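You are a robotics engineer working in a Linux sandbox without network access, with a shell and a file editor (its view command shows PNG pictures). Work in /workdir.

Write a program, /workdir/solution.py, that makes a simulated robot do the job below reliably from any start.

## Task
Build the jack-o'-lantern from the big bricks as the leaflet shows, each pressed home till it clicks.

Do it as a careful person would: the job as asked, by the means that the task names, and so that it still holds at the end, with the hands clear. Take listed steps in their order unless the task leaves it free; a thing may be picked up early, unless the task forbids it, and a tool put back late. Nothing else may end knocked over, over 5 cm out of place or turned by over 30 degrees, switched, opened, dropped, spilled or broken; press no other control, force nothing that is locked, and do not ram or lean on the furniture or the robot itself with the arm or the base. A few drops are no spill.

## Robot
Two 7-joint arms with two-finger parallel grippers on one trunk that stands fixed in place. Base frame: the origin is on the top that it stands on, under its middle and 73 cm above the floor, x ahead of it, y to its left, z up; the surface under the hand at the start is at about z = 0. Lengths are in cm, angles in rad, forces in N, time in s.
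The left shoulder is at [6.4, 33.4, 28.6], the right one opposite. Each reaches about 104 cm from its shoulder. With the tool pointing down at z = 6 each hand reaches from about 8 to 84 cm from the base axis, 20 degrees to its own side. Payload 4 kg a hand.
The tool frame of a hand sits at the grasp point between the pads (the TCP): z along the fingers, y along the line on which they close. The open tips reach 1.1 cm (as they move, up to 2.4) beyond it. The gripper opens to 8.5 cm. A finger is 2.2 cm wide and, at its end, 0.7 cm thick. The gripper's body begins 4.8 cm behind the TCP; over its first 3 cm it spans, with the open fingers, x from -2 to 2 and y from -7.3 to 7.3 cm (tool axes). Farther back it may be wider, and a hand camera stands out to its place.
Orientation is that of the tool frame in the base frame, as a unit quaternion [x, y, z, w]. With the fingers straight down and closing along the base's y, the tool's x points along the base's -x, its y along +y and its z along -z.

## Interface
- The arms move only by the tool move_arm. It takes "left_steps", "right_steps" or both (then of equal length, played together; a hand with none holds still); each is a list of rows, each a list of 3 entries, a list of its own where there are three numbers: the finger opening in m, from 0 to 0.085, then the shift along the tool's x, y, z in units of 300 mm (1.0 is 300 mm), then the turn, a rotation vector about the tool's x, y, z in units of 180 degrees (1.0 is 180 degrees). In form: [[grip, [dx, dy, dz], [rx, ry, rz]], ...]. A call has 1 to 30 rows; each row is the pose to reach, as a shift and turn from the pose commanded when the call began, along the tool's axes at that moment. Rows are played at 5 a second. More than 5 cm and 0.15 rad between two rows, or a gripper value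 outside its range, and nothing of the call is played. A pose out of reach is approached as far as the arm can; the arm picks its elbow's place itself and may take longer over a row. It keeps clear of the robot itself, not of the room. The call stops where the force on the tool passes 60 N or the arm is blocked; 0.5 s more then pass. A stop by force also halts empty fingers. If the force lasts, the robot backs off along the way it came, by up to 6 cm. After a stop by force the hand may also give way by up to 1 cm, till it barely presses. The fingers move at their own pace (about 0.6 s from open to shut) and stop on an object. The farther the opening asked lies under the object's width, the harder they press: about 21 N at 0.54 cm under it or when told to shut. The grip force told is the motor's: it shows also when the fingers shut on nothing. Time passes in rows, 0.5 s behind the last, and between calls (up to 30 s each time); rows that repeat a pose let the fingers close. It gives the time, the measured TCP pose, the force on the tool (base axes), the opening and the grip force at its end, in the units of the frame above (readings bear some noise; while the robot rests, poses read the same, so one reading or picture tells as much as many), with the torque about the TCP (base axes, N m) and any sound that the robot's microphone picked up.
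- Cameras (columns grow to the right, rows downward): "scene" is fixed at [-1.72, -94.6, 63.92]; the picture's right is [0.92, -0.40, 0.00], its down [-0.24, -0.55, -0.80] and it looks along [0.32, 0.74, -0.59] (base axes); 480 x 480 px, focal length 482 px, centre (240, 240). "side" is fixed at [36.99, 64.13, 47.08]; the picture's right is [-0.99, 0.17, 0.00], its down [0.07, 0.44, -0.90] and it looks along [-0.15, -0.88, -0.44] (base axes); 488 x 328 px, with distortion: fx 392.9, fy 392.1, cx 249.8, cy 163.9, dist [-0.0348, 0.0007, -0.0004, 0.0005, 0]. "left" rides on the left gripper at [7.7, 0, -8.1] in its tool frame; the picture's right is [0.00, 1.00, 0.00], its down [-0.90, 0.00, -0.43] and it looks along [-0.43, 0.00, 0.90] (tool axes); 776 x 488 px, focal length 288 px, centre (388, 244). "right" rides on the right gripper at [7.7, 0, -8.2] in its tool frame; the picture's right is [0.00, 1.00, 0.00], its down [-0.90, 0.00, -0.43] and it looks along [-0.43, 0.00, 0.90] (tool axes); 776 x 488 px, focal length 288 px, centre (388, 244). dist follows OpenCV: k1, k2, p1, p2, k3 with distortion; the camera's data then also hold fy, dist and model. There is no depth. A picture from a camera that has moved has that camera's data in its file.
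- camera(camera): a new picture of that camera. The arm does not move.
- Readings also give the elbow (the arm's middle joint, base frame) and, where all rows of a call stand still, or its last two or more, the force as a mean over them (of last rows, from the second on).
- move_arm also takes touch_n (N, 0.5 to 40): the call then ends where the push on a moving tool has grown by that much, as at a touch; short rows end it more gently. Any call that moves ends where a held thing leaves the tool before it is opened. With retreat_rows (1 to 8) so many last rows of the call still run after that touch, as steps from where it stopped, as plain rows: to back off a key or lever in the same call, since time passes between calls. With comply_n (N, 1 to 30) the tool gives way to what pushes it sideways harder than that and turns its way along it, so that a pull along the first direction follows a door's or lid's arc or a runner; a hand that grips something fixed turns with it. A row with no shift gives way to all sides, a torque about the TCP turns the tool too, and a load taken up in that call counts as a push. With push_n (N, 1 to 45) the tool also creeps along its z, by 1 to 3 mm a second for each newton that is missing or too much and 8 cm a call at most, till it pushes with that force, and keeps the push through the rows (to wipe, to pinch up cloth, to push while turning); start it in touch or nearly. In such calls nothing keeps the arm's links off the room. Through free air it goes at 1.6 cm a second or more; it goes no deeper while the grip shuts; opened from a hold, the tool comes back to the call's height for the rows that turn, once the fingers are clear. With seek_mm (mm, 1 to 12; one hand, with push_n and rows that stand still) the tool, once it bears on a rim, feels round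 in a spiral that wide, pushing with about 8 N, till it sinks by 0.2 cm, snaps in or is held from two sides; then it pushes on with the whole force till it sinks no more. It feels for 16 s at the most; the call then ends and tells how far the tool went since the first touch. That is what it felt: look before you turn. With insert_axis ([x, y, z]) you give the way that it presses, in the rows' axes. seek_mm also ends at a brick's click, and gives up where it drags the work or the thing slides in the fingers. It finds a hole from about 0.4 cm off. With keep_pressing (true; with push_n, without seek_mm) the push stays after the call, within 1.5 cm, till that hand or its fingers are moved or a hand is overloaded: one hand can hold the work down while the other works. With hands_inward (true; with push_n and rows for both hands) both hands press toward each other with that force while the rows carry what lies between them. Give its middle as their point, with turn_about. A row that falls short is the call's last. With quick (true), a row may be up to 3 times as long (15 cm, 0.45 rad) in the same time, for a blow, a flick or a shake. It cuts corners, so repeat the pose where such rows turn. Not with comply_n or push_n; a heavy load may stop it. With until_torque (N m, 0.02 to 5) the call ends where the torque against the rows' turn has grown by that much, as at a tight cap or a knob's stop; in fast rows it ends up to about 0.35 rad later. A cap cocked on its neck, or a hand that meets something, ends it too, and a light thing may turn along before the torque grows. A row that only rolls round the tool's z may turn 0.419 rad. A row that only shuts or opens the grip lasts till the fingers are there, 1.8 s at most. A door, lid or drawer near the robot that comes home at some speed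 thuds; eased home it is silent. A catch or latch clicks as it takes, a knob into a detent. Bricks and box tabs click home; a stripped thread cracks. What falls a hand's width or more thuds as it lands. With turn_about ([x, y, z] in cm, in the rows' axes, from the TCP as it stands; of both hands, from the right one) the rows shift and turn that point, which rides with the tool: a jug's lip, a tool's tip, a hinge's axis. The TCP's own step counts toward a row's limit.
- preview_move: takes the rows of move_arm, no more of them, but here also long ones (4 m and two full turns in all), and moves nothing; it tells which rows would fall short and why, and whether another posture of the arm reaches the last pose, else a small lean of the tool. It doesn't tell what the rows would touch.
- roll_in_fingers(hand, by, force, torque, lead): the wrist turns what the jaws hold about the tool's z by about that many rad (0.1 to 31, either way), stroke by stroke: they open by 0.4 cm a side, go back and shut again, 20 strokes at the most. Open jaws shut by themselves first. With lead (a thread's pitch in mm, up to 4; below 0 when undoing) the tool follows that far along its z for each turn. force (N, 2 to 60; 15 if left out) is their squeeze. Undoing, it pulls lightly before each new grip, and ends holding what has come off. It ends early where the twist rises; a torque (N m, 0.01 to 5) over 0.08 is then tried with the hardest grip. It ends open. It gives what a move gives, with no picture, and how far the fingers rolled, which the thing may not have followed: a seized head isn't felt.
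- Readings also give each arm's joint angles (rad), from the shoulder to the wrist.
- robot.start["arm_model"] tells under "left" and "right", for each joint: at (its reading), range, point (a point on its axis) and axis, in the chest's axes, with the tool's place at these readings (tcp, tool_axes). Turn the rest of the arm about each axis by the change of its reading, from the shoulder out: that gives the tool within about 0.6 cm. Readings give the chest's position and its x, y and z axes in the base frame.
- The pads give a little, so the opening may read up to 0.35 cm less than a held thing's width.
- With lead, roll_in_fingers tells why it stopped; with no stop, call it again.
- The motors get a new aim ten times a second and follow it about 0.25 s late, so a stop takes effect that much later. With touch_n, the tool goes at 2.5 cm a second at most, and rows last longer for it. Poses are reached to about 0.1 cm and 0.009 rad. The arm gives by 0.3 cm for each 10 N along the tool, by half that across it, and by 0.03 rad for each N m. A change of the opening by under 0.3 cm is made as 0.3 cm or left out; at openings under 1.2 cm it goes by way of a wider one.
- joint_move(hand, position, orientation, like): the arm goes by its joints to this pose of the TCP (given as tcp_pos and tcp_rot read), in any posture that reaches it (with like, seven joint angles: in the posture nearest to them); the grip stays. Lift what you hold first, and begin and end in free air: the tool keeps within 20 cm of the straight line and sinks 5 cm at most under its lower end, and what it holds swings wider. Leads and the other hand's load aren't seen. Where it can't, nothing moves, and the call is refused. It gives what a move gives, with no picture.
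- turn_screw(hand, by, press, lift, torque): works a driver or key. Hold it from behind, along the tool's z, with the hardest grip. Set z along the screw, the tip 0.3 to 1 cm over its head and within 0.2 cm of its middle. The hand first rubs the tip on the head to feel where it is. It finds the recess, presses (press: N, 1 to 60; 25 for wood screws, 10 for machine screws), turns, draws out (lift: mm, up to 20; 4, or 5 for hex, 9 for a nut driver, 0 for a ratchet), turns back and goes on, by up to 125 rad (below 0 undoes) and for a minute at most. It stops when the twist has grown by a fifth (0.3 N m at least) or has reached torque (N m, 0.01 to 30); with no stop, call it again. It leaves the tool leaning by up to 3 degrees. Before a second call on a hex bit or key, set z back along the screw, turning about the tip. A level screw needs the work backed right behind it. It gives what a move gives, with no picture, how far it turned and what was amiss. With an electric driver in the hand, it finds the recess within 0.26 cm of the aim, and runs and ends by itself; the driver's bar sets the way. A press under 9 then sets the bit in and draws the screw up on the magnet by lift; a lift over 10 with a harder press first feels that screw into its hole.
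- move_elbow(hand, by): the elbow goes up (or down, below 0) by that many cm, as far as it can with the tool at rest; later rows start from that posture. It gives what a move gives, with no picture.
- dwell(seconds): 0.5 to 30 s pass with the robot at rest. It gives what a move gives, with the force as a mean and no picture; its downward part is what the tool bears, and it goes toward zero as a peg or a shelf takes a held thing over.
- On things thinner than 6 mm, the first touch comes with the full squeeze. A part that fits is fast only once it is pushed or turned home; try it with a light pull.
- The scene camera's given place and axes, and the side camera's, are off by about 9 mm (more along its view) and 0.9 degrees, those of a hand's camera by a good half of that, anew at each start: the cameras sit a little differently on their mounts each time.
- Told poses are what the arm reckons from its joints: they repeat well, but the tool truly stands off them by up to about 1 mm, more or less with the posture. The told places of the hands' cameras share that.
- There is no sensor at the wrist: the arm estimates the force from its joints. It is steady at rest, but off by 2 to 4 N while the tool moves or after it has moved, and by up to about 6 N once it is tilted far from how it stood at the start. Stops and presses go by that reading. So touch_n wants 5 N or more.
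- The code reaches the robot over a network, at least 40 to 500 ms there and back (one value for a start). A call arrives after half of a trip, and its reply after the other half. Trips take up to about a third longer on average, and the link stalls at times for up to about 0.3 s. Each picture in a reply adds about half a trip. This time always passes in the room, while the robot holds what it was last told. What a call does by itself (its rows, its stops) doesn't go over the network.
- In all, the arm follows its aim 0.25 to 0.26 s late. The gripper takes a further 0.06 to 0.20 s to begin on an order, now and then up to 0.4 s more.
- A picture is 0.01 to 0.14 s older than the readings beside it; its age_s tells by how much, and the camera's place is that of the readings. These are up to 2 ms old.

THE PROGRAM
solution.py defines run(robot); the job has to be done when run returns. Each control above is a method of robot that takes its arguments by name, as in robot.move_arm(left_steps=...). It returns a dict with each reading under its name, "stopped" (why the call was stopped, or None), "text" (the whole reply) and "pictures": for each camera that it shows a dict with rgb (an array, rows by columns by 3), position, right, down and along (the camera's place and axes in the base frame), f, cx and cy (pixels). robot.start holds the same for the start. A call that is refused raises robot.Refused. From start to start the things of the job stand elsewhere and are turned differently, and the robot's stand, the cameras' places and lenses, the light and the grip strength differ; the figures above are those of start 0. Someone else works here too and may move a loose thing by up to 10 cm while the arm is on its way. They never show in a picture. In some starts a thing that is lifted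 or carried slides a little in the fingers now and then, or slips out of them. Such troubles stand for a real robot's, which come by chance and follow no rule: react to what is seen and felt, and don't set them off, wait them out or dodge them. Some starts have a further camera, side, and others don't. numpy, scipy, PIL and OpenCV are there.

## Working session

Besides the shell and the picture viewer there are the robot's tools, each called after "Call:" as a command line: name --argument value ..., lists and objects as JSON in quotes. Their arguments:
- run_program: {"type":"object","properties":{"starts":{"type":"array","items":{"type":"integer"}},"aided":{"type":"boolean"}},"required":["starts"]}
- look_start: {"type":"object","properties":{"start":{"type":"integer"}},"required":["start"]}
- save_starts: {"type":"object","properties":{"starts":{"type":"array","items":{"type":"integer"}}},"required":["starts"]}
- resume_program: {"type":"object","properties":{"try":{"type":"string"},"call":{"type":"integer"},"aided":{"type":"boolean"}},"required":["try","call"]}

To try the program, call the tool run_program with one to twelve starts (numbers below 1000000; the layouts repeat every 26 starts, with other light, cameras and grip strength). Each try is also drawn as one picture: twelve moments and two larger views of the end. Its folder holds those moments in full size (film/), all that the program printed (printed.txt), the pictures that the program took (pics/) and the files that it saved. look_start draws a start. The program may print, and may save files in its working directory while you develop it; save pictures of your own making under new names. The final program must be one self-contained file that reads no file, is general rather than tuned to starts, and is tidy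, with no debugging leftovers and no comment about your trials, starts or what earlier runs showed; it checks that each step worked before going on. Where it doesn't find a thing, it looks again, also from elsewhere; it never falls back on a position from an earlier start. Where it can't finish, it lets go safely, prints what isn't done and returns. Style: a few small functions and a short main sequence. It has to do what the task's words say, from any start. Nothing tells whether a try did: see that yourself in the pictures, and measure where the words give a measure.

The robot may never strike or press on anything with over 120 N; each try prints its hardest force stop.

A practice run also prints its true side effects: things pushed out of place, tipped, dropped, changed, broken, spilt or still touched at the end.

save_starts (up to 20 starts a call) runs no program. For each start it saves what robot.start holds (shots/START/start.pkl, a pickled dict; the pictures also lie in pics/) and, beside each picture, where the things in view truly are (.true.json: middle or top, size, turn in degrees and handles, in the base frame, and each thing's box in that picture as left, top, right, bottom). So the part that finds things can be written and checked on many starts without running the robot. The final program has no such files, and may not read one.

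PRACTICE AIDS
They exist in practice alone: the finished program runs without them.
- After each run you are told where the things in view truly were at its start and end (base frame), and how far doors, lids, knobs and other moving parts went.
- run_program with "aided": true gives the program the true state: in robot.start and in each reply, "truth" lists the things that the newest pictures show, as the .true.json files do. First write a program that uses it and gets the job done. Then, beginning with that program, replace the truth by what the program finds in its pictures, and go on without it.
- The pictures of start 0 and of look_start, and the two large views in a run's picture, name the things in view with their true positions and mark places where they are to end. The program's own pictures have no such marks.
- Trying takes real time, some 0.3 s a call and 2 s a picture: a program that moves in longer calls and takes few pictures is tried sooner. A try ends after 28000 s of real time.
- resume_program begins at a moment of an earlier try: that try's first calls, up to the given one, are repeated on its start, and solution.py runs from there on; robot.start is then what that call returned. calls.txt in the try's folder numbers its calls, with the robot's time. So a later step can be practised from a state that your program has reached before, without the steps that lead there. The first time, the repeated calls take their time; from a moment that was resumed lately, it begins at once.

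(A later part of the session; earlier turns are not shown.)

View /workdir/tmp/a.png

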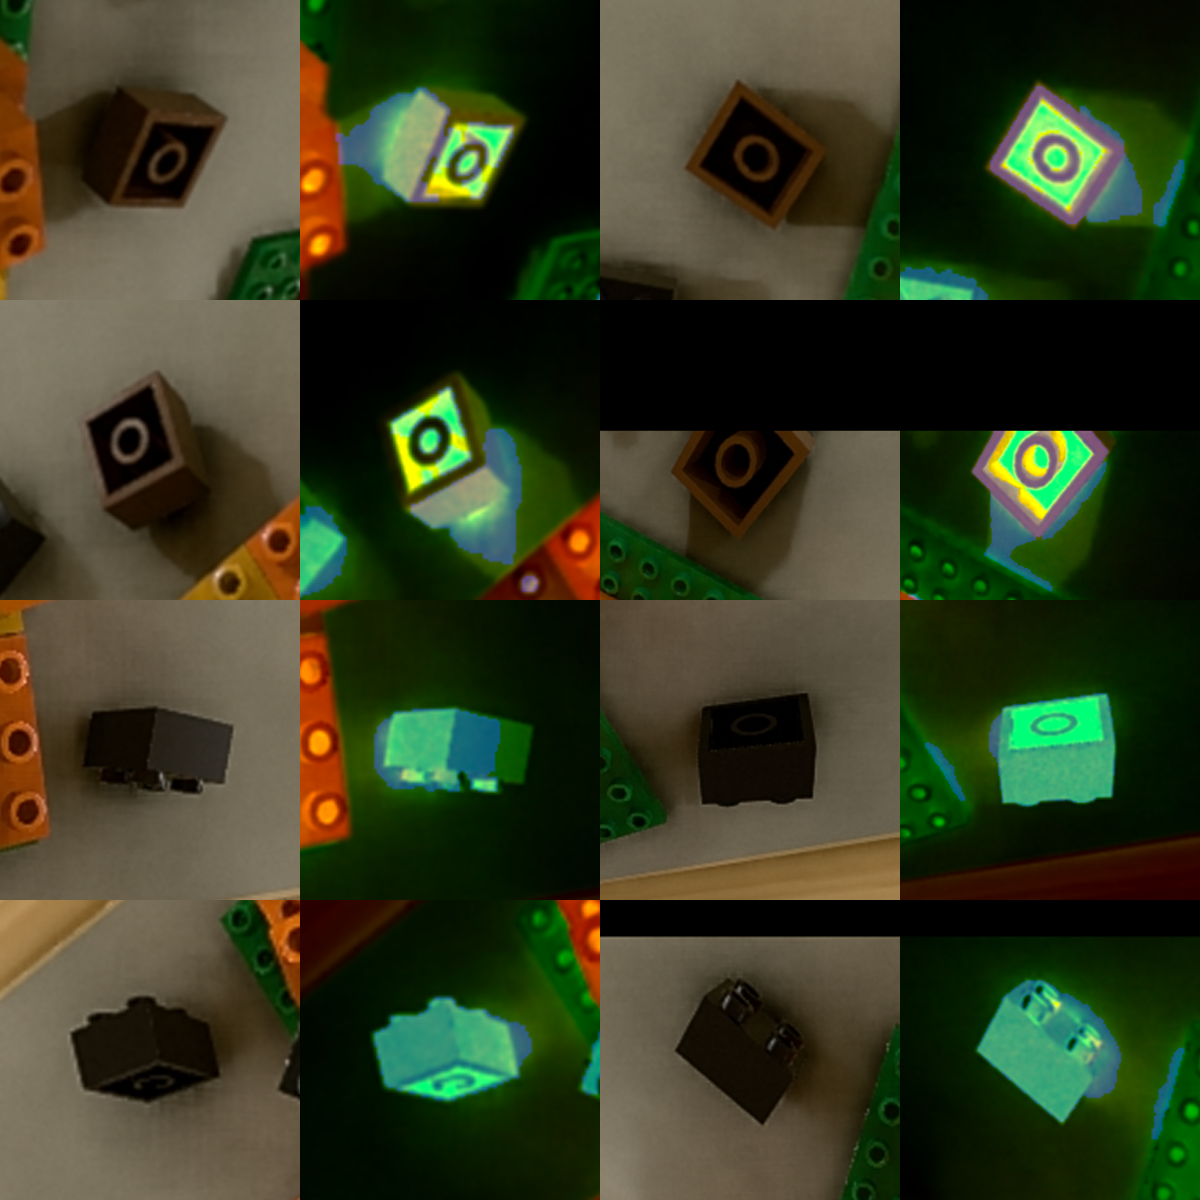

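```bash
cd /workdir && ls && cat mk.sh && wc -l src/*.py && cat src/a_shapes.py
```

```text
col.py
cropm.py
dbg.py
dv.py
exp.py
exp2.py
exp3.py
keep
lib_dev.py
mk.sh
mont.py
off.py
ol.py
pics
runs
shots
sm.sh
solution.py
src
st.py
start0
stray.py
t1.py
t10.py
t11.py
t12.py
t13.py
t14.py
t15.py
t16.py
t2.py
t20.py
t21.py
t22.py
t23.py
t3.py
t30.py
t31.py
t32.py
t33.py
t34.py
t35.py
t36.py
t4.py
t5.py
t6.py
t7.py
t8.py
t9.py
tmp
tools_montage.py
tools_truth.py
#!/bin/bash
cd /workdir && cat src/[a-f]_*.py dbg.py $1 > solution.py && python -c "import ast;ast.parse(open('solution.py').read())" && wc -l solution.py
  167 src/a_shapes.py
  116 src/b_vision.py
  226 src/c_arm.py
  318 src/d_room.py
  246 src/e_plan.py
  428 src/f_job.py
 1501 total
"""Builds the leaflet's jack-o'-lantern from the big bricks, guided by the two hand cameras.

Lengths are in cm, angles in degrees, poses are 4x4 matrices in the base frame.
"""
import contextlib
import itertools
from collections import namedtuple

import cv2
import numpy as np
from scipy.optimize import least_squares
from scipy.spatial import ConvexHull, cKDTree
from scipy.spatial.transform import Rotation

PITCH, BRICK, PLATE = 1.6, 1.92, 0.64
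STUD_HEIGHT, STUD_RADIUS, HOLE_RADIUS, WALL = 0.43, 0.47, 0.28, 0.3
MAT_TOP = 0.9
AROUND = np.array([(np.cos(t), np.sin(t), 0) for t in np.arange(8) * np.pi / 4])


# ---------------------------------------------------------------- poses

def pose(xyz=(0, 0, 0), turn=(0, 0, 0)):
    """The pose with this position and this rotation vector."""
    T = np.eye(4)
    T[:3, :3] = Rotation.from_rotvec(np.array(turn, float), degrees=True).as_matrix()
    T[:3, 3] = xyz
    return T


def turn_of(T):
    return Rotation.from_matrix(T[:3, :3]).as_rotvec(degrees=True)


def twist_of(T):
    return np.concatenate([T[:3, 3], turn_of(T)])


def near(a, b, distance, angle):
    off = twist_of(inv(a) @ b)
    return norm(off[:3]) < distance and norm(off[3:]) < angle


def moved(T, points):
    return points @ T[:3, :3].T + T[:3, 3]


def heading(vector):
    return np.degrees(np.arctan2(vector[1], vector[0]))


def lean_of(T):
    """How far the pose's z axis is off the vertical."""
    return np.degrees(np.arccos(np.clip(T[2, 2], -1, 1)))


def wrapped(angle):
    return (angle + 180) % 360 - 180


def lattice(*axes):
    return np.stack(np.meshgrid(*axes, indexing="ij"), -1).reshape(-1, len(axes))


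inv, norm = np.linalg.inv, np.linalg.norm


# ---------------------------------------------------------------- parts

class Shape:
    """A convex prism along y with studs; its origin is the middle of its underside."""

    def __init__(self, name, colour, cols, rows, height, top="studs"):
        self.name, self.colour, self.height, self.top = name, colour, height, top
        self.half = a, b = np.array([cols, rows]) * PITCH / 2 - 0.03
        crest = [(a, 0.7), (0, height)] if top == "slope" else [(a, height)]
        profile = [(-a, 0), (a, 0), *crest, (-a, height)]
        front, back = (np.array([(x, y, z) for x, z in profile]) for y in (-b, b))
        self.planes = np.unique(ConvexHull([*front, *back]).equations.round(6), axis=0)
        stud_cols = {"studs": cols, "slope": 1, "smooth": 0}[top]
        self.studs = [np.array([(i - (cols - 1) / 2) * PITCH, (j - (rows - 1) / 2) * PITCH, height + STUD_HEIGHT])
                      for i in range(stud_cols) for j in range(rows)]
        self.outline = np.vstack([front, back, *(stud + STUD_RADIUS * AROUND for stud in self.studs)])
        self.middle, self.extent = np.array([0, 0, height / 2]), np.array([a, b, height / 2])
        self.turns = 1 if top == "slope" else 4 if cols == rows else 2

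        # Edge samples: point, direction, and whether it lies on the rim of a dark hole, in a stud or in a tube below.
        hollow = np.array([(1, 1, 0), (1, -1, 0), (-1, -1, 0), (-1, 1, 0)]) * (a - WALL, b - WALL, 0)
        tubes = (lattice(range(1, cols), range(1, rows), [0]) - (cols / 2, rows / 2, 0)) * PITCH if rows == 2 else []
        samples = []
        for p, q in [*zip(front, back), *(side for loop in (front, back, hollow) for side in zip(loop, np.roll(loop, 1, 0)))]:
            count = max(1, round(norm(q - p) / 0.3))
            samples += [(*(p + (q - p) * (k + 0.5) / count), *(q - p) / norm(q - p), 0) for k in range(count)]
        samples += [(*(stud + HOLE_RADIUS * r), -r[1], r[0], 0, 1) for stud in self.studs for r in AROUND]
        samples += [(*(tube + STUD_RADIUS * r), r[1], -r[0], 0, 1) for tube in tubes for r in AROUND]
        self.edges = np.array(samples)


class Body(namedtuple("Body", "shape pose")):
    """A part in a pose; it equals only itself."""

    __eq__, __hash__ = object.__eq__, object.__hash__


BASE = Shape("base plate", "green", 10, 6, PLATE)
ORANGE_1, ORANGE_2, ORANGE_3, ORANGE_4 = (Shape(f"orange 2x{n}", "orange", n, 2, BRICK) for n in (1, 2, 3, 4))
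BLACK_2, BLACK_4 = (Shape(f"black 2x{n}", "black", n, 2, BRICK) for n in (2, 4))
YELLOW = Shape("yellow 2x2", "yellow", 2, 2, BRICK)
SLOPE = Shape("orange slope", "orange", 2, 2, BRICK, "slope")
LEAF = Shape("green 2x3 plate", "green", 3, 2, PLATE)
STALK = Shape("brown 2x2", "brown", 2, 2, BRICK)
TILE = Shape("brown tile", "brown", 2, 2, PLATE, "smooth")

# The leaflet, step by step: each part with its middle, in studs from the middle of the base plate.
COURSES = [
    [(ORANGE_3, -1.5), (ORANGE_3, 1.5)],
    [(BLACK_4, 0), (ORANGE_2, -3), (ORANGE_2, 3)],
    [(YELLOW, 0), (ORANGE_3, -2.5), (ORANGE_3, 2.5)],
    [(ORANGE_2, 0), (BLACK_2, -2), (BLACK_2, 2), (ORANGE_1, -3.5), (ORANGE_1, 3.5)],
    [(ORANGE_4, 0), (SLOPE, -3), (SLOPE, 3)],
    [(LEAF, -0.5)],
    [(STALK, 0)],
    [(TILE, 0)],
]
LEVELS = PLATE + np.cumsum([0] + [course[0][0].height for course in COURSES])
SEATS = [Body(shape, pose((at * PITCH, 0, level), (0, 0, 180 * (shape is SLOPE and at < 0))))
         for course, level in zip(COURSES, LEVELS) for shape, at in course]
KINDS = list(dict.fromkeys(seat.shape for seat in SEATS))


def placed(bodies, T):
    return [Body(shape, T @ at) for shape, at in bodies]


def middle_of(body):
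    return moved(body.pose, body.shape.middle)


def edge_points(bodies):
    return np.vstack([np.empty((0, 3))] + [moved(at, shape.edges[:, :3]) for shape, at in bodies])


def studs_under(seat):
    studs = [moved(inv(seat.pose) @ at, stud) for shape, at in (Body(BASE, np.eye(4)), *SEATS) for stud in shape.studs]
    return int((abs(np.array(studs) - (0, 0, STUD_HEIGHT)) < (*seat.shape.half, 0.1)).all(1).sum())


def topmost(seats):
    """Those of the seats that no other one covers."""
    return [seat for seat in seats if not any(
        at[2, 3] > seat.pose[2, 3] and abs(at[0, 3] - seat.pose[0, 3]) < shape.half[0] + seat.shape.half[0]
        for shape, at in seats)]


def hidden(points, eye, solids):
    """Which points are hidden from the eye by any of the solids, each given as (planes, pose)."""
    out = np.zeros(len(points), bool)
    for planes, T in solids:
        back = inv(T)
        local = moved(back, points)
        height = local @ planes[:, :3].T + planes[:, 3] + 0.015
        rate = (moved(back, eye) - local) @ planes[:, :3].T + 1e-12
        cross = -height / rate
        enter = np.where(rate < 0, cross, 0).max(1).clip(0)
        leave = np.where(rate > 0, cross, 1).min(1)
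        out |= enter < leave
    return out
```

```bash
cd /workdir && cat src/b_vision.py
```

```text
# ---------------------------------------------------------------- pictures

class View:
    """A picture with the pose of its camera and the solids that block parts of it."""

    def __init__(self, picture, mount, blockers=()):
        self.told = np.eye(4)
        self.told[:3] = np.column_stack([picture[key] for key in ("right", "down", "along", "position")])
        self.told[:3, :3] = Rotation.from_matrix(self.told[:3, :3]).as_matrix()
        self.remount(mount)
        self.f, self.centre = picture["f"], np.array([picture["cx"], picture["cy"]]) - 0.5
        self.rgb = cv2.GaussianBlur(picture["rgb"].astype(np.float32), (0, 0), 0.7)
        self.linear = cv2.GaussianBlur((picture["rgb"].astype(np.float32) / 255 + 0.04) ** 2.3, (0, 0), 0.7)
        self.blockers = list(blockers)

        # Against the picture's own grey and as logarithms: red over green, green over blue, and green.
        log = np.log(self.rgb + 4)
        neutral = (np.ptp(log, axis=2) < 0.5) & (self.rgb[..., 1] > 50)
        red, green, blue = np.moveaxis(log - np.median(log[neutral] if neutral.any() else log[0], axis=0), 2, 0)
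        self.warm, self.deep, self.light = red - green, green - blue, green

    def remount(self, mount):
        self.pose = self.told @ mount
        self.eye = self.pose[:3, 3]

    def colour_masks(self):
        warm, red = self.warm, self.warm + self.light
        glare = (warm > 0.12) & (warm > self.deep + 0.08) & (red > 0.15)
        masks = {("green",): warm < -0.35,
                 ("orange",): (warm > 0.8) | (warm > 0.45) & (red > -0.3) | glare,
                 ("yellow",): (warm > 0.1) & (warm < 0.45) & (self.deep > 1.1) & (red > -0.5),
                 ("black", "brown"): (warm > -0.35) & (warm < 0.8) & np.where(warm > 0.35, red < -0.3, self.light < -1.15)}
        return {colours: cv2.morphologyEx(mask.astype(np.uint8), cv2.MORPH_OPEN, np.ones((3, 3))) > 0
                for colours, mask in masks.items()}

    def project(self, points):
        local = (points - self.eye) @ self.pose[:3, :3]
        return self.centre + self.f * local[..., :2] / local[..., 2:].clip(0.1)

    def scale_at(self, point):
        """Pixels per cm at this point."""
        return self.f / max((point - self.eye) @ self.pose[:3, 2], 1)

    def on_level(self, pixels, z):
        """Where the rays through these pixels meet the height z."""
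        flat = (np.asarray(pixels, float) - self.centre) / self.f
        rays = flat @ self.pose[:3, :2].T + self.pose[:3, 2]
        return self.eye + rays * (z - self.eye[2]) / np.minimum(rays[..., 2:], -0.05)

    def sample(self, pixels):
        return cv2.remap(self.linear, pixels.astype(np.float32), None, cv2.INTER_LINEAR, borderMode=cv2.BORDER_REPLICATE)

    def shows(self, points, margin=4, solids=()):
        pixels = self.project(points)
        inside = ((pixels > margin) & (pixels < np.array(self.rgb.shape[1::-1]) - margin)).all(1)
        return inside & ~hidden(points, self.eye, [*self.blockers, *solids])

    def edges_near(self, points, directions, is_rim, reach):
        """Looks across each model edge: how far the picture's edge is (px), its contrast, and px per cm of shift."""
        pixels = self.project(points)
        along = self.project(points + 0.01 * directions) - pixels
        across = np.column_stack([along[:, 1], -along[:, 0]]) / norm(along, axis=1, keepdims=True).clip(1e-9)
        steps = np.arange(-reach - 1.5, reach + 1.6, 0.5)
        profile = self.sample(pixels[:, None] + steps[:, None] * across[:, None])
        change = profile[:, 2:] - profile[:, :-2]
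        contrast = 3.5 * norm(change / profile[:, 1:-1] ** 0.78, axis=2)[:, 1:-1]
        contrast[is_rim[:, None] & (change.sum(2)[:, 1:-1] > 0)] = 0

        # An edge is located in linear light, where blur does not shift it toward its dark side.
        slope = norm(change, axis=2)
        left, mid, right = slope[:, :-2], slope[:, 1:-1], slope[:, 2:]
        contrast[(mid < left) | (mid <= right)] = 0
        best = np.arange(len(points)), (contrast * np.exp(-0.5 * (steps[2:-2] / reach) ** 2)).argmax(1)
        bend = np.minimum(left[best] + right[best] - 2 * mid[best], -1e-9)
        offset = steps[2:-2][best[1]] + 0.25 * np.clip((left[best] - right[best]) / bend, -1, 1)
        gain = np.column_stack([((self.project(points + 0.01 * axis) - pixels) * across).sum(1) for axis in np.eye(3)])
        return offset, contrast[best], gain * 100


Fit = namedtuple("Fit", "pose found missing share")


def fit(bodies, guess, views, leeway):
    """Moves a rigid group of bodies until its edges lie on the pictures' edges.

    leeway says how far each of the six coordinates, in the group's axes, may be off the guess.
    found and missing count the visible edge samples with and without a match.
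    """
    points = edge_points(bodies)
    directions = np.vstack([shape.edges[:, 3:6] @ at[:3, :3].T for shape, at in bodies])
    is_rim = np.concatenate([shape.edges[:, 6] > 0 for shape, _ in bodies])
    stiffness, T = np.diag(1 / np.square(np.array(leeway, float))), guess
    scale = max(view.scale_at(guess[:3, 3]) for view in views)
    for stage, reach in enumerate(np.maximum((0.4 * scale, 0.25 * scale, 0.12 * scale, 0), (4, 3, 2, 1.5))):
        solids = [(shape.planes, at) for shape, at in placed(bodies, T)]
        shown = [view.shows(moved(T, points), solids=solids) & ~(is_rim & (stage == 0)) for view in views]
        for _ in range(3):
            normal, pull = stiffness.copy(), -stiffness @ twist_of(inv(guess) @ T)
            found = missing = 0
            for view, use in zip(views, shown):
                if not use.any():
                    continue
                offset, contrast, gain = view.edges_near(moved(T, points[use]), directions[use] @ T[:3, :3].T,
                                                         is_rim[use], reach)
                gain = gain @ T[:3, :3]
                rows = np.hstack([gain, np.radians(np.cross(points[use], gain))])
                weight = contrast ** 2 / (contrast ** 2 + 0.5 ** 2) / (1 + (2 * offset / reach) ** 2) / reach ** 2
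                normal += rows.T @ (rows * weight[:, None])
                pull += rows.T @ (offset * weight)
                matched = (np.abs(offset) < 1) & (contrast > 0.35)
                found, missing = found + matched.sum(), missing + (~matched).sum()
            step = np.linalg.solve(normal, pull)
            T = T @ pose(step[:3], step[3:])
    return Fit(T, found, missing, found / (found + missing + 1))
```

```bash
cd /workdir && cat src/c_arm.py src/d_room.py
```

```text
# ---------------------------------------------------------------- hands and arms

UPPER_ARM, FOREARM, HAND = 42.1, 31.4, 31.0
DOWN = pose(turn=(180, 0, 0))
WIDE, SPARE, SQUEEZE, APPROACH = 8.5, 1.1, 1.2, 5.5
GIVE = 0.06  # cm for each N along the tool
MARGINS = np.array([0.1, 0.1, 0.2, 0.2, 0.4, 0.4, 0.5, 0.5, 0.5, 0.8, 0.8])


class Blocked(Exception):
    """A move or a step did not go as planned; the job may go on in another way."""


class Stuck(Exception):
    """The job cannot go on."""


def tip_depth(opening):
    """How far the fingertips reach beyond the TCP."""
    return np.interp(opening, (0, 2, 3.2, 4.6, 5.7, 7, WIDE), (2.42, 2.42, 2.34, 2.14, 1.9, 1.58, 1.1))


def hand_boxes(opening):
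    """Boxes (low corner, high corner) round the hand: tips, fingers and links in pairs, then palm, wrist, camera."""
    y, tip = opening / 2, tip_depth(opening)
    pairs = [(1.1, y + 0.8, tip - 1.2, tip), (1.2, y + 1.8, tip - 4, tip - 1.2),
             (2, y + 3.2, tip - 6, tip - 4), (2, 5.3 + y / 2, -8.5, tip - 6)]
    boxes = [((-x, min(s * y, s * out), back), (x, max(s * y, s * out), front))
             for x, out, back, front in pairs for s in (-1, 1)]
    return np.array(boxes + [((-2, -4.7, -8.5), (2, 4.7, -4.8)), ((-5.6, -4.7, -35), (4.7, 4.7, -8)),
                             ((0, -3.5, -18), (9.7, 3.5, -8))])


def box_planes(box):
    return np.column_stack([np.vstack([-np.eye(3), np.eye(3)]), np.concatenate([box[0], -box[1]])])


def box_corners(boxes):
    return np.array([list(itertools.product(*zip(*box))) for box in boxes])


def gaps(tcp, boxes, points):
    """The distance from each of the hand's boxes to the nearest point."""
    local = moved(inv(tcp), points[norm(points[:, :2] - tcp[:2, 3], axis=1) < 32])
    outside = np.maximum(boxes[:, :1] - local, local - boxes[:, 1:]).clip(0)
    return norm(outside, axis=2).min(1, initial=99)


def tool_at(xyz, yaw, tilt=(0, 0, 0)):
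    """The tool pointing down with its camera toward yaw, then tilted."""
    return pose(xyz, tilt) @ pose(turn=(0, 0, yaw)) @ DOWN


def yaw_and_tilt(tcp):
    axis = np.cross(tcp[:3, 2], (0, 0, 1))
    tilt = axis / max(norm(axis), 1e-9) * (180 - lean_of(tcp))
    return heading((pose(turn=-tilt) @ tcp)[:3, 0]), tilt


def raised(T, height):
    return pose((0, 0, height)) @ T


def backed(tcp, distance):
    return tcp @ pose((0, 0, -distance))


class Link:
    """Passes calls on to the robot and counts the joints that it has heard click home and not pop off again."""

    def __init__(self, robot):
        self.robot, self.joints = robot, 0

    def call(self, control, **arguments):
        try:
            reply = getattr(self.robot, control)(**arguments)
        except self.robot.Refused as refusal:
            raise Blocked(f"the robot refused a call: {refusal}") from refusal
        heard = " ".join(line for line in reply["text"].splitlines() if line.startswith("heard"))
        self.joints += heard.count("click") - heard.count("pop")
        return reply


class Arm:
    def __init__(self, link, start, side):
        self.link, self.side, self.sign = link, side, 1 if side == "left" else -1
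        self.shoulder = np.add(start["chest position"], start["arm_model"][side]["point"][1])
        self.posts = [np.zeros(2)] + [np.array(model["point"][0][:2]) for model in start["arm_model"].values()]
        self.mount = np.eye(4)
        self.grip = WIDE
        self.load, self.sure = None, False
        self.barred = []
        self.read(start)
        self.aim = self.tcp

    def read(self, reply):
        turn = Rotation.from_quat(reply[f"{self.side}_tcp_rot"]).as_rotvec(degrees=True)
        self.tcp = pose(reply[f"{self.side}_tcp_pos"], turn)
        self.opening = reply[f"{self.side}_gripper_width"]
        self.force = -np.dot(reply[f"{self.side}_ft_force"], self.tcp[:3, 2])
        self.wrist_roll = -self.sign * np.degrees(reply[f"{self.side}_joint angles"][6])
        return reply

    def rows(self, path):
        back = inv(self.aim)
        return [[self.grip / 100, list(twist[:3] / 30), list(twist[3:] / 180)]
                for twist in (twist_of(back @ T) for T in path)]

    def play(self, path, **options):
        """Plays one row for each pose. Rows count from the commanded pose, round which the measured one scatters."""
        reply = self.read(self.link.call("move_arm", **{f"{self.side}_steps": self.rows(path)}, **options))
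        off = twist_of(inv(path[-1]) @ self.tcp)
        self.aim = path[-1] @ pose(0.3 * off[:3], 0.3 * off[3:]) if near(path[-1], self.tcp, 0.15, 1) else self.tcp
        return reply

    def steps(self, path, stride=4.5):
        """The path in steps that are short enough for one row each."""
        out = []
        for a, b in zip([self.aim, *path], path):
            shift, turn = b[:3, 3] - a[:3, 3], turn_of(b @ inv(a))
            count = int(max(norm(shift) / stride, norm(turn) / 8)) + 1
            for part in np.arange(1, count + 1) / count:
                out.append(pose(turn=turn * part) @ a)
                out[-1][:3, 3] = a[:3, 3] + shift * part
        return out

    def follow(self, path, stride=4.5):
        """Moves along a path through free air."""
        steps = self.steps(path, stride)
        while steps:
            chunk = list(itertools.takewhile(lambda T: norm(turn_of(inv(self.tcp) @ T)) < 170, steps[:28]))
            reply = self.play(chunk)
            steps = steps[len(chunk):]
            if not reply["stopped"] and not near(self.tcp, chunk[-1], 0.3, 1.5):
                reply = self.play(self.steps(chunk[-1:])[:28])
            if reply["stopped"] or not near(self.tcp, chunk[-1], 1, 3):
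                log('  short', ' | '.join(l for l in reply['text'].split('\n') if 'short' in l or 'joint angles' in l and self.side in l or 'stopped' in l)[:400], 'aim', chunk[-1][:3, 3].round(1), 'strain', [round(self.strain(T), 1) for T in chunk[::4] + chunk[-1:]], 'tilt', round(180 - lean_of(chunk[-1]))) #dbg
                self.barred.append(path[-1])
                raise Blocked(f"the {self.side} hand did not get through: {reply['stopped'] or 'out of reach'}")

    def feel(self, goal, force=5):
        """Moves slowly to the goal; tells whether a touch ended the move."""
        return bool(self.play(self.steps([goal], 0.25), touch_n=force)["stopped"])

    def jaws(self, opening):
        self.grip = float(np.clip(opening, 0, WIDE))
        self.read(self.link.call("move_arm", **{f"{self.side}_steps": self.rows([self.aim])}))

    def push(self, force):
        self.play([self.aim] * 4, push_n=force)
        self.aim = backed(self.tcp, -GIVE * max(self.force, 0))

    def boxes(self):
        """The boxes round the hand and round what it holds."""
        if self.load is None:
            return hand_boxes(self.opening)
        outline = moved(self.load.pose, self.load.shape.outline)
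        return np.array([*hand_boxes(self.opening), (outline.min(0), outline.max(0))])

    def look(self):
        """Takes a picture; what the hand holds is found in it again and then masked like the fingers."""
        picture = self.link.call("camera", camera=self.side)["pictures"][self.side]
        view = View(picture, self.mount, [(box_planes(box), self.tcp) for box in hand_boxes(self.opening)[:-2]])
        if self.load:
            self.find_load(view)
            view.blockers.append((self.load.shape.planes, self.tcp @ self.load.pose))
        return view

    def lost_load(self):
        return self.opening < self.grip + SQUEEZE / 2

    def find_load(self, view):
        shape, hold = self.load
        across = abs(hold[1, :3]) > 0.7
        leeway = [*np.where(across, 0.1, 0.3), *np.where(across, 4, 0.7)]
        best = None
        for x, z, pitch in itertools.product((0, 0.5, -0.5), (0, 0.5, -0.5, 1), (0, 12, -12, 25, -25)):
            guess = self.tcp @ pose((x, 0, z + 1.8), (0, pitch, 0)) @ pose((0, 0, -1.8)) @ hold
            result = fit([Body(shape, np.eye(4))], guess, [view], leeway)
            if best is None or result.found - result.missing > best.found - best.missing + 8:
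                best = result
            if best.share > 0.8:
                break
        self.sure = best.share > 0.45
        log('  hold', twist_of(inv(self.tcp @ hold) @ best.pose).round(2), round(best.share, 2), best.found, self.opening) #dbg
        if self.sure:
            self.load = Body(shape, inv(self.tcp) @ best.pose)

    def span(self, tcp):
        """From the shoulder to the wrist."""
        return backed(tcp, HAND)[:3, 3] - self.shoulder

    def strain(self, tcp):
        """0 for an easy posture, up to about 1 near the joints' limits, infinite beyond them."""
        span, z = self.span(tcp), tcp[:3, 2]
        length = norm(span)
        if not 26.5 < length < 72.3 or any(near(barred, tcp, 2.5, 12) for barred in self.barred):
            return np.inf
        up = np.array([0, 0, 1]) - span * span[2] / length ** 2
        out = (UPPER_ARM ** 2 - FOREARM ** 2 + length ** 2) / (2 * length)
        forearm = (span * (1 - out / length) - up / norm(up) * np.sqrt(UPPER_ARM ** 2 - out ** 2)) / FOREARM
        bend = np.degrees(np.arccos(forearm @ z))
        outward = forearm - z * (forearm @ z)
        roll = abs(heading(outward @ tcp[:3, :2]))
        if not 10 < bend < 110 or roll > 160 or np.cross(span, (0, 0, 1)) @ np.cross(z, forearm) < 0:
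            return np.inf
        return max(0, (32 - length) / 6, (length - 67) / 5, (26 - bend) / 16, (bend - 95) / 15, (roll - 125) / 35)

    def sweep(self, goal):
        """Poses from here to the goal that turn the way the wrist can and swing wide of the robot's posts."""
        ends = []
        for tcp, roll in ((self.tcp, self.wrist_roll), (goal, 0)):
            yaw, tilt = yaw_and_tilt(tcp)
            about = heading(self.span(tcp)) + roll
            ends.append(np.array([*tcp[:3, 3], *tilt, about + wrapped(yaw - about)]))
        change = ends[1] - ends[0]
        count = int(max(norm(change[:3]) / 3.5, norm(change[3:]) / 7.5)) + 1
        path = [tool_at(state[:3], state[6], state[3:6]) for state in np.linspace(*ends, count + 1)]
        for post, back, radius in [(post, 8, 20) for post in self.posts] + [(self.shoulder[:2], HAND, 31)]:
            offsets = [backed(tcp, back)[:2, 3] - post for tcp in path]
            for k, offset in enumerate(offsets):
                least = min(radius, norm(offsets[0]) + 2 * k, norm(offsets[-1]) + 2 * (count - k))
                path[k][:2, 3] += offset * max(0, least / norm(offset) - 1)
        return path


# ---------------------------------------------------------------- finding things

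Sighting = namedtuple("Sighting", "body quality")
Guess = namedtuple("Guess", "score body odds leeway")
MAP_LEVEL, MAP_CELL = 1.5, 0.12
UPRIGHT, UPSIDE_DOWN, HALF_TURN = np.eye(4), DOWN, pose(turn=(0, 0, 180))
ON_END, ON_OTHER_END, ON_SIDE, ON_OTHER_SIDE = (pose(turn=t) for t in ((0, -90, 0), (0, 90, 0), (90, 0, 0), (-90, 0, 0)))


def find_mat(views):
    """The low and the high corner of the largest grey rectangle on the wooden table."""
    xs, ys = np.arange(6, 64, 0.25), np.arange(-90, 90, 0.25)
    cells = lattice(xs, ys, [MAT_TOP])
    votes, weights = np.full(len(cells), -0.001), np.full(len(cells), 0.01)
    for view in views:
        warm, light = view.warm, view.light
        use = np.flatnonzero(view.shows(cells))
        u, v = view.project(cells[use]).round().astype(int).T
        weight = (view.eye[2] / norm(cells[use] - view.eye, axis=1)) ** 6
        votes[use] += weight * np.select([(abs(warm - 0.1) > 0.25) | (light < -1), warm < 0.1], [-0.2, 1], -1.5)[v, u]
        weights[use] += weight
    sums = np.cumsum((votes / weights).reshape(len(xs), -1), axis=0)
    best = (0,)
    for near, far in itertools.combinations(range(len(xs)), 2):
        along = np.cumsum(sums[far] - sums[near])
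        gain = along - np.minimum.accumulate(along)
        end = gain.argmax()
        best = max(best, (gain[end], near, along[:end + 1].argmin(), far, end))
    if best[0] < 10000:
        raise Stuck("the mat was not found")
    return np.array([(xs[best[1]], ys[best[2]]), (xs[best[3]], ys[best[4]])]) + [[-0.15], [0.4]]


def silhouette(view, body):
    return cv2.convexHull(view.project(moved(body.pose, body.shape.outline)).astype(np.float32))[:, 0]


def painted(size, polygon, grow=0):
    mask = cv2.fillConvexPoly(np.zeros(size, np.uint8), (polygon * 8).round().astype(np.int32), 1, shift=3)
    return cv2.dilate(mask, np.ones((2 * grow + 1,) * 2)) > 0


def largest_blob(mask):
    _, labels, stats, _ = cv2.connectedComponentsWithStats(mask.astype(np.uint8))
    return labels == stats[1:, cv2.CC_STAT_AREA].argmax() + 1


def rests(shape):
    """The different faces that a part can lie on, each in its different quarter turns."""
    faces = [UPRIGHT, UPSIDE_DOWN, ON_END, ON_SIDE, ON_OTHER_SIDE][:1 if shape is BASE else {4: 3, 2: 4, 1: 5}[shape.turns]]
    return [pose(turn=(0, 0, yaw)) @ face for face in faces
            for yaw in range(0, 360 // shape.turns if abs(face[2, 2]) > 0.5 else 360, 90)]


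def resting(shape, turn, xy, level):
    """The part in this orientation with its middle over xy and its lowest point at this level."""
    low = moved(turn, shape.outline - shape.middle)[:, 2].min()
    return Body(shape, pose((*xy, level - low)) @ turn @ pose(-shape.middle))


def best_cover(view, votes, origin, shape, rest, level, slant):
    """Turns and shifts a resting part until its silhouette covers the most votes on a map of the level MAP_LEVEL."""
    start = origin + np.array(votes.shape[::-1]) * MAP_CELL / 2
    best = 0, None
    for yaw in np.arange(0, 90, min(11.25, 30 / norm(shape.half))):
        body = resting(shape, slant @ pose(turn=(0, 0, yaw)) @ rest, start, level)
        outline = view.on_level(silhouette(view, body), MAP_LEVEL)[:, :2] / MAP_CELL
        corner = outline.min(0)
        size = np.ceil(outline.max(0) - corner).astype(int)[::-1] + 1
        if (size <= votes.shape).all():
            stencil = painted(size, outline - corner).astype(np.float32)
            _, cover, _, place = cv2.minMaxLoc(cv2.matchTemplate(votes, stencil, cv2.TM_CCORR))
            if cover > best[0]:
                best = cover, Body(shape, pose((*(origin + (place - corner) * MAP_CELL), 0)) @ body.pose)
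    return best


def hole_votes(view, body):
    """Counts the part's stud holes that show as dark spots, less those that don't."""
    shape, at = body
    if not shape.studs or shape.colour == "black" or moved(inv(at), view.eye)[2] < 0.4 * norm(view.eye - at[:3, 3]):
        return 0
    studs = np.array(shape.studs)
    studs = studs[view.shows(moved(at, studs))]
    spots = studs[:, None] + 0.42 * np.vstack([np.zeros(3), AROUND])
    light = np.log(view.sample(view.project(moved(at, spots))).sum(2)) if len(studs) else np.zeros((0, 2))
    return np.clip((light[:, 1:].mean(1) - light[:, 0]) / 0.25 - 1, -1, 1).sum()


def likeliest(body, view):
    """The part itself, or else a look-alike of its colour whose edges and stud holes match the picture better."""
    def match(shape, at):
        result = fit([Body(shape, np.eye(4))], at, [view], (0.1, 0.1, 0.1, 1, 1, 1))
        return result.found - result.missing + 4 * hole_votes(view, Body(shape, result.pose)) + 8 * near(at, body.pose, 0.01, 1)

    rivals = [body]
    for shape in (shape for shape in KINDS if shape.colour == body.shape.colour):
        for quarter in range(4 // shape.turns):
            spare = (shape.half[::-1] if quarter % 2 else shape.half) - body.shape.half
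            rivals += [Body(shape, body.pose @ pose((end * spare[0], 0, 0), (0, 0, 90 * quarter)))
                       for end in (-1, 1) if abs(spare[1]) < 0.1]
    return max(rivals, key=lambda rival: match(*rival))


def leeway_on_ground(body, leaning):
    """How far a resting part's pose may be off, in its own axes."""
    height, tilt = (0.5, 3) if body.shape is BASE else (0.12, 4) if leaning else (0.05, 0.3)
    axes = np.abs(body.pose[:3, :3].T).round()
    return np.concatenate([axes @ (1, 1, height), axes @ (tilt, tilt, 15)]).clip(0.05)


def overlap(a, b):
    """Whether two sightings contradict each other."""
    if BASE in (a.shape, b.shape):
        return a.shape is b.shape
    return any((abs(moved(inv(one.pose), middle_of(other)) - one.shape.middle) < one.shape.extent + 0.55).all()
               for one, other in ((a, b), (b, a)))


class Room:
    """What is known of the mat, the loose parts, the base plate and what has been built on it."""

    def __init__(self, views, posts):
        self.mat = (_, low), (far, high) = find_mat(views)
        self.sightings, self.built = [], []
        self.bearing = np.array([0, -1, 0])
        leaflet = np.array([(0, -22, 0), (12, 22, 32)]), pose((far + 0.5, (low + high) / 2, 0), (0, 20, 0))
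        bracket = np.array([(-8, -3.5, 7), (8.2, 3.5, 50)]), np.eye(4)
        self.fixtures = [leaflet, bracket] + [(np.array([(-5, -2.1, 0), (5, 2.1, 45)]), pose((*post, 0), (0, 0, yaw)))
                                              for post in posts for yaw in (0, 45, 90, 135)]
        self.leaflet = moved(leaflet[1], lattice([0], np.arange(-22, 23), np.arange(30)))
        rings = [(*(post + (6.5 if post.any() else 5) * np.array([np.cos(t), np.sin(t)])), z)
                 for post in posts for t in np.arange(24) * np.pi / 12 for z in range(45)]
        self.posts = np.vstack([rings, lattice([8.2], np.arange(-3, 4), np.arange(7, 13))])

    def parts(self, *shapes):
        return [body for body, _ in self.sightings if body.shape in (shapes or KINDS)]

    def site(self):
        return next((body.pose for body in self.parts(BASE)), None)

    def knows(self, shape):
        return any(body.shape is shape and quality > 0 for body, quality in self.sightings)

    def group(self, shape=BASE):
        return [Body(shape, np.eye(4)), *(self.built if shape is BASE else [])]

    def structure(self):
        return [] if self.site() is None else placed(self.group(), self.site())

    def to_build(self):
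        return [seat for seat in SEATS if seat not in self.built]

    def evidence(self, views, seat):
        """By how many edge samples the structure matches the pictures better with this part than without it."""
        others = [body for body in self.group() if body is not seat]
        fits = [fit(bodies, self.site(), views, (0.3, 0.3, 0.1, 0.3, 0.3, 2)) for bodies in (others + [seat], others)]
        return fits[0].found - fits[0].missing - (fits[1].found - fits[1].missing)

    def forget(self, body):
        self.sightings = [old for old in self.sightings if not overlap(old.body, body)]

    def note(self, body, quality):
        """Takes a sighting over unless a much better one contradicts it."""
        if all(quality > 0.7 * old.quality for old in self.sightings if overlap(old.body, body)):
            self.forget(body)
            self.sightings.append(Sighting(body, quality))
            if body.shape is BASE:
                self.bearing = body.pose[:3, 0]

    def set_site(self, site, quality=np.inf):
        self.forget(Body(BASE, site))
        self.note(Body(BASE, site), quality)

    def inside_mat(self, xy):
        """How far points are inside the mat's edge; negative outside."""
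        return np.minimum(xy - self.mat[0], self.mat[1] - xy).min(-1)

    def above_ground(self, points):
        return points[..., 2] - np.where(self.inside_mat(points[..., :2]) > -0.15, MAT_TOP, 0)

    def plausible(self, body):
        """Whether a part could rest like this: not sunk into the mat, not hanging in the air, not part of the plate."""
        outline, middle = moved(body.pose, body.shape.outline), middle_of(body)
        if body.shape is LEAF and self.over_plate(middle[:2]):
            return False
        sunk = np.minimum(self.inside_mat(outline[:, :2]), MAT_TOP - outline[:, 2]).max() > 0.35
        return body.shape is BASE or not sunk and (outline[:, 2].min() < 0.5 or self.inside_mat(middle[:2]) > -1.2)

    def over_plate(self, xy):
        return any((abs(moved(inv(at), np.append(xy, 1))[:2]) < BASE.half).all() for _, at in self.parts(BASE))

    def supports(self, xy, shape):
        """The level and the slant of each way in which a part may be supported there."""
        depth, radius = self.inside_mat(xy), norm(shape.half)
        out = [(level, UPRIGHT) for level, may in ((MAT_TOP, depth > -1.5), (0, depth < 0)) if may]
        if -radius - 1 < depth < 1.5:
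            edge = np.concatenate([xy - self.mat[0], self.mat[1] - xy]).argmin()
            axis = np.array([(0, -1, 0), (1, 0, 0), (0, 1, 0), (-1, 0, 0)][edge])
            out += [(0, pose(turn=axis * slope / radius)) for slope in (32, 52)]
        if shape is not BASE and self.over_plate(xy):
            out.append((MAT_TOP + PLATE + STUD_HEIGHT, UPRIGHT))
        return out

    def judged(self, view):
        """The pixels that show the table near the mat, from steeply enough above."""
        rows, cols = view.rgb.shape[:2]
        grid = np.stack(np.meshgrid(np.arange(2, cols, 4), np.arange(2, rows, 4)), -1)
        points = view.on_level(grid.reshape(-1, 2), MAT_TOP)
        good = (self.inside_mat(points[:, :2]) > -16) & (norm(points - view.eye, axis=1) < 1.7 * view.eye[2])
        good[good] = view.shows(points[good], 0, [(box_planes(box), at) for box, at in self.fixtures])
        small = good.reshape(grid.shape[:2]).astype(np.uint8)
        return cv2.resize(small, (cols, rows), interpolation=cv2.INTER_NEAREST) > 0

    def guesses(self, view, votes, blob, shapes):
        """The kinds of part and ways of resting whose silhouettes explain a blob best."""
        spots = view.on_level(np.argwhere(blob)[:, ::-1], MAP_LEVEL)[:, :2]
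        low, high = spots.min(0) - 1.5, spots.max(0) + 1.5
        xs, ys = np.meshgrid(*(np.arange(a, b, MAP_CELL) for a, b in zip(low, high)))
        pixels = view.project(np.dstack([xs, ys, np.full_like(xs, MAP_LEVEL)])).astype(np.float32)
        vote_map, out = cv2.remap(votes, pixels, None, cv2.INTER_LINEAR), []
        for shape in shapes:
            for (level, slant), rest in itertools.product(self.supports((low + high) / 2, shape), rests(shape)):
                cover, body = best_cover(view, vote_map, low, shape, rest, level, slant)
                odds = np.interp(rest[2, 2], (-1, 0, 1), (0.94, 0.85, 1)) * (1 if slant is UPRIGHT else 0.95)
                if body:
                    out.append(Guess(cover * odds, body, odds, leeway_on_ground(body, slant is not UPRIGHT)))
        return sorted(out, key=lambda guess: -guess.score)[:14]

    def identify(self, view, votes, blob, shapes):
        """The part that explains a blob best, with the share of its edges that were found."""
        best = 0, None, 0
        for _, (shape, at), odds, leeway in self.guesses(view, votes, blob, shapes):
            scale = view.scale_at(at[:3, 3])
            if shape is BASE and at[:3, 0] @ self.bearing < 0:
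                at = at @ HALF_TURN
            result = fit(self.group(shape), at, [view], leeway)
            body = Body(shape, result.pose)
            cover = votes[painted(votes.shape, silhouette(view, body))].sum() / scale ** 2
            score = odds * (cover + 0.04 * (result.found - result.missing) + hole_votes(view, body))
            if score > best[0] and self.plausible(body):
                best = score, body, result.share
        return best[1:]

    def sight(self, view, mask, usable, kinds, focus=None, covered=False):
        """Explains the blobs of one colour, largest first: yields each part with the quality of its sighting."""
        seen, whole = usable.copy(), mask
        while (mask & usable).any():
            blob = largest_blob(mask & usable)
            if blob.sum() < 2.5 * (view.f / view.eye[2]) ** 2:
                return
            if focus is not None and norm(view.on_level(np.argwhere(blob)[:, ::-1], MAP_LEVEL) - focus, axis=1).min() > 11:
                mask = mask & ~blob
                continue
            colour = "brown" if np.median(view.warm[blob]) > 0.33 else "black"
            shapes = [shape for shape in kinds if shape.colour == colour] or kinds
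            body, share = self.identify(view, (usable * (2 * mask - 1 + (covered & ~mask))).astype(np.float32), blob, shapes)
            if body:
                outline = silhouette(view, body)
                wider = outline + 0.35 * (outline - outline.mean(0))
                patch, surround = painted(mask.shape, outline, 2), painted(mask.shape, wider)
                shown = min(1, (surround & seen).sum() / cv2.contourArea(wider))
                fringe = (whole & surround & ~patch).sum() / (1 + (surround & ~patch).sum())
                if DEBUG is not None: DEBUG.append((body,share,shown,fringe,np.median(view.warm[blob]),hole_votes(view,body))) #dbg
                if share > 0.55 and shown > (0.5 if body.shape is BASE else 0.92) and fringe < 0.4:
                    yield body, view.scale_at(body.pose[:3, 3]) * share * shown ** 4 * (1 - 2 * fringe)
                if fringe < 0.4 and (patch & blob).any():
                    blob, whole = patch, whole & ~patch
                    usable &= ~(patch & (body.shape is not BASE))
            mask = mask & ~blob

    def recognise(self, view, body):
        """Notes a part again if its edges are where they were, whatever glare has done to its colour."""
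        result = fit(self.group(body.shape), body.pose, [view], leeway_on_ground(body, 3 < lean_of(body.pose) % 90 < 87))
        if result.share > 0.65 and result.found > 20 and not any(overlap(body, old.body) for old in self.sightings):
            self.note(Body(body.shape, result.pose), view.scale_at(body.pose[:3, 3]) * result.share / 2)

    def update(self, view, focus=None, shapes=(BASE, *KINDS)):
        """Finds the parts in a picture, and forgets those that are plainly no longer where they were."""
        usable, masks = self.judged(view), view.colour_masks()
        bricks = np.any(list(masks.values()), axis=0)
        for colours, mask in masks.items():
            kinds = [shape for shape in shapes if shape.colour in colours]
            if not kinds:
                continue
            for body in self.parts(*kinds):
                patch = painted(mask.shape, silhouette(view, body)) & usable
                in_view = patch.sum() > 0.7 * cv2.contourArea(silhouette(view, body))
                if body.shape is not BASE and in_view and mask[patch].mean() < 0.15:
                    self.forget(body)
                    self.recognise(view, body)
            for body, quality in self.sight(view, mask, usable, kinds, focus, bricks & (BASE in kinds and bool(self.built))):
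                self.note(body, quality)
            for body in self.structure()[1:]:
                usable &= ~painted(mask.shape, silhouette(view, body), 4)


def camera_mount(room, views):
    """How the camera truly sits on the hand, from pictures of the base plate that were taken from different sides."""
    sights = [(view, plate.pose) for view in views
              for plate, _ in room.sight(view, view.colour_masks()["green",], room.judged(view), [BASE])]
    if len(sights) < 3:
        return None
    corners = BASE.outline[:8]
    level = MAT_TOP if np.median([lean_of(plate) for _, plate in sights]) < 2.5 else 0

    def errors(x):
        mount, true = pose(x[:3], x[3:6]), moved(sights[0][1] @ pose(x[6:9], x[9:]), corners)
        offsets = [view.project(moved(view.pose @ inv(view.told @ mount), true)) - view.project(moved(plate, corners))
                   for view, plate in sights]
        return np.concatenate([np.ravel(offsets), x[:6] / 0.5, [(true[:, 2].min() - level) / 0.02]])

    solution = least_squares(errors, np.zeros(12), loss="soft_l1")
    log('mount', solution.x[:6].round(2), len(sights), 'rms', solution.fun[:-7].std().round(2), 'level', solution.fun[-1].round(1)) #dbg
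    return pose(solution.x[:3], solution.x[3:6])
DEBUG=None #dbg
```

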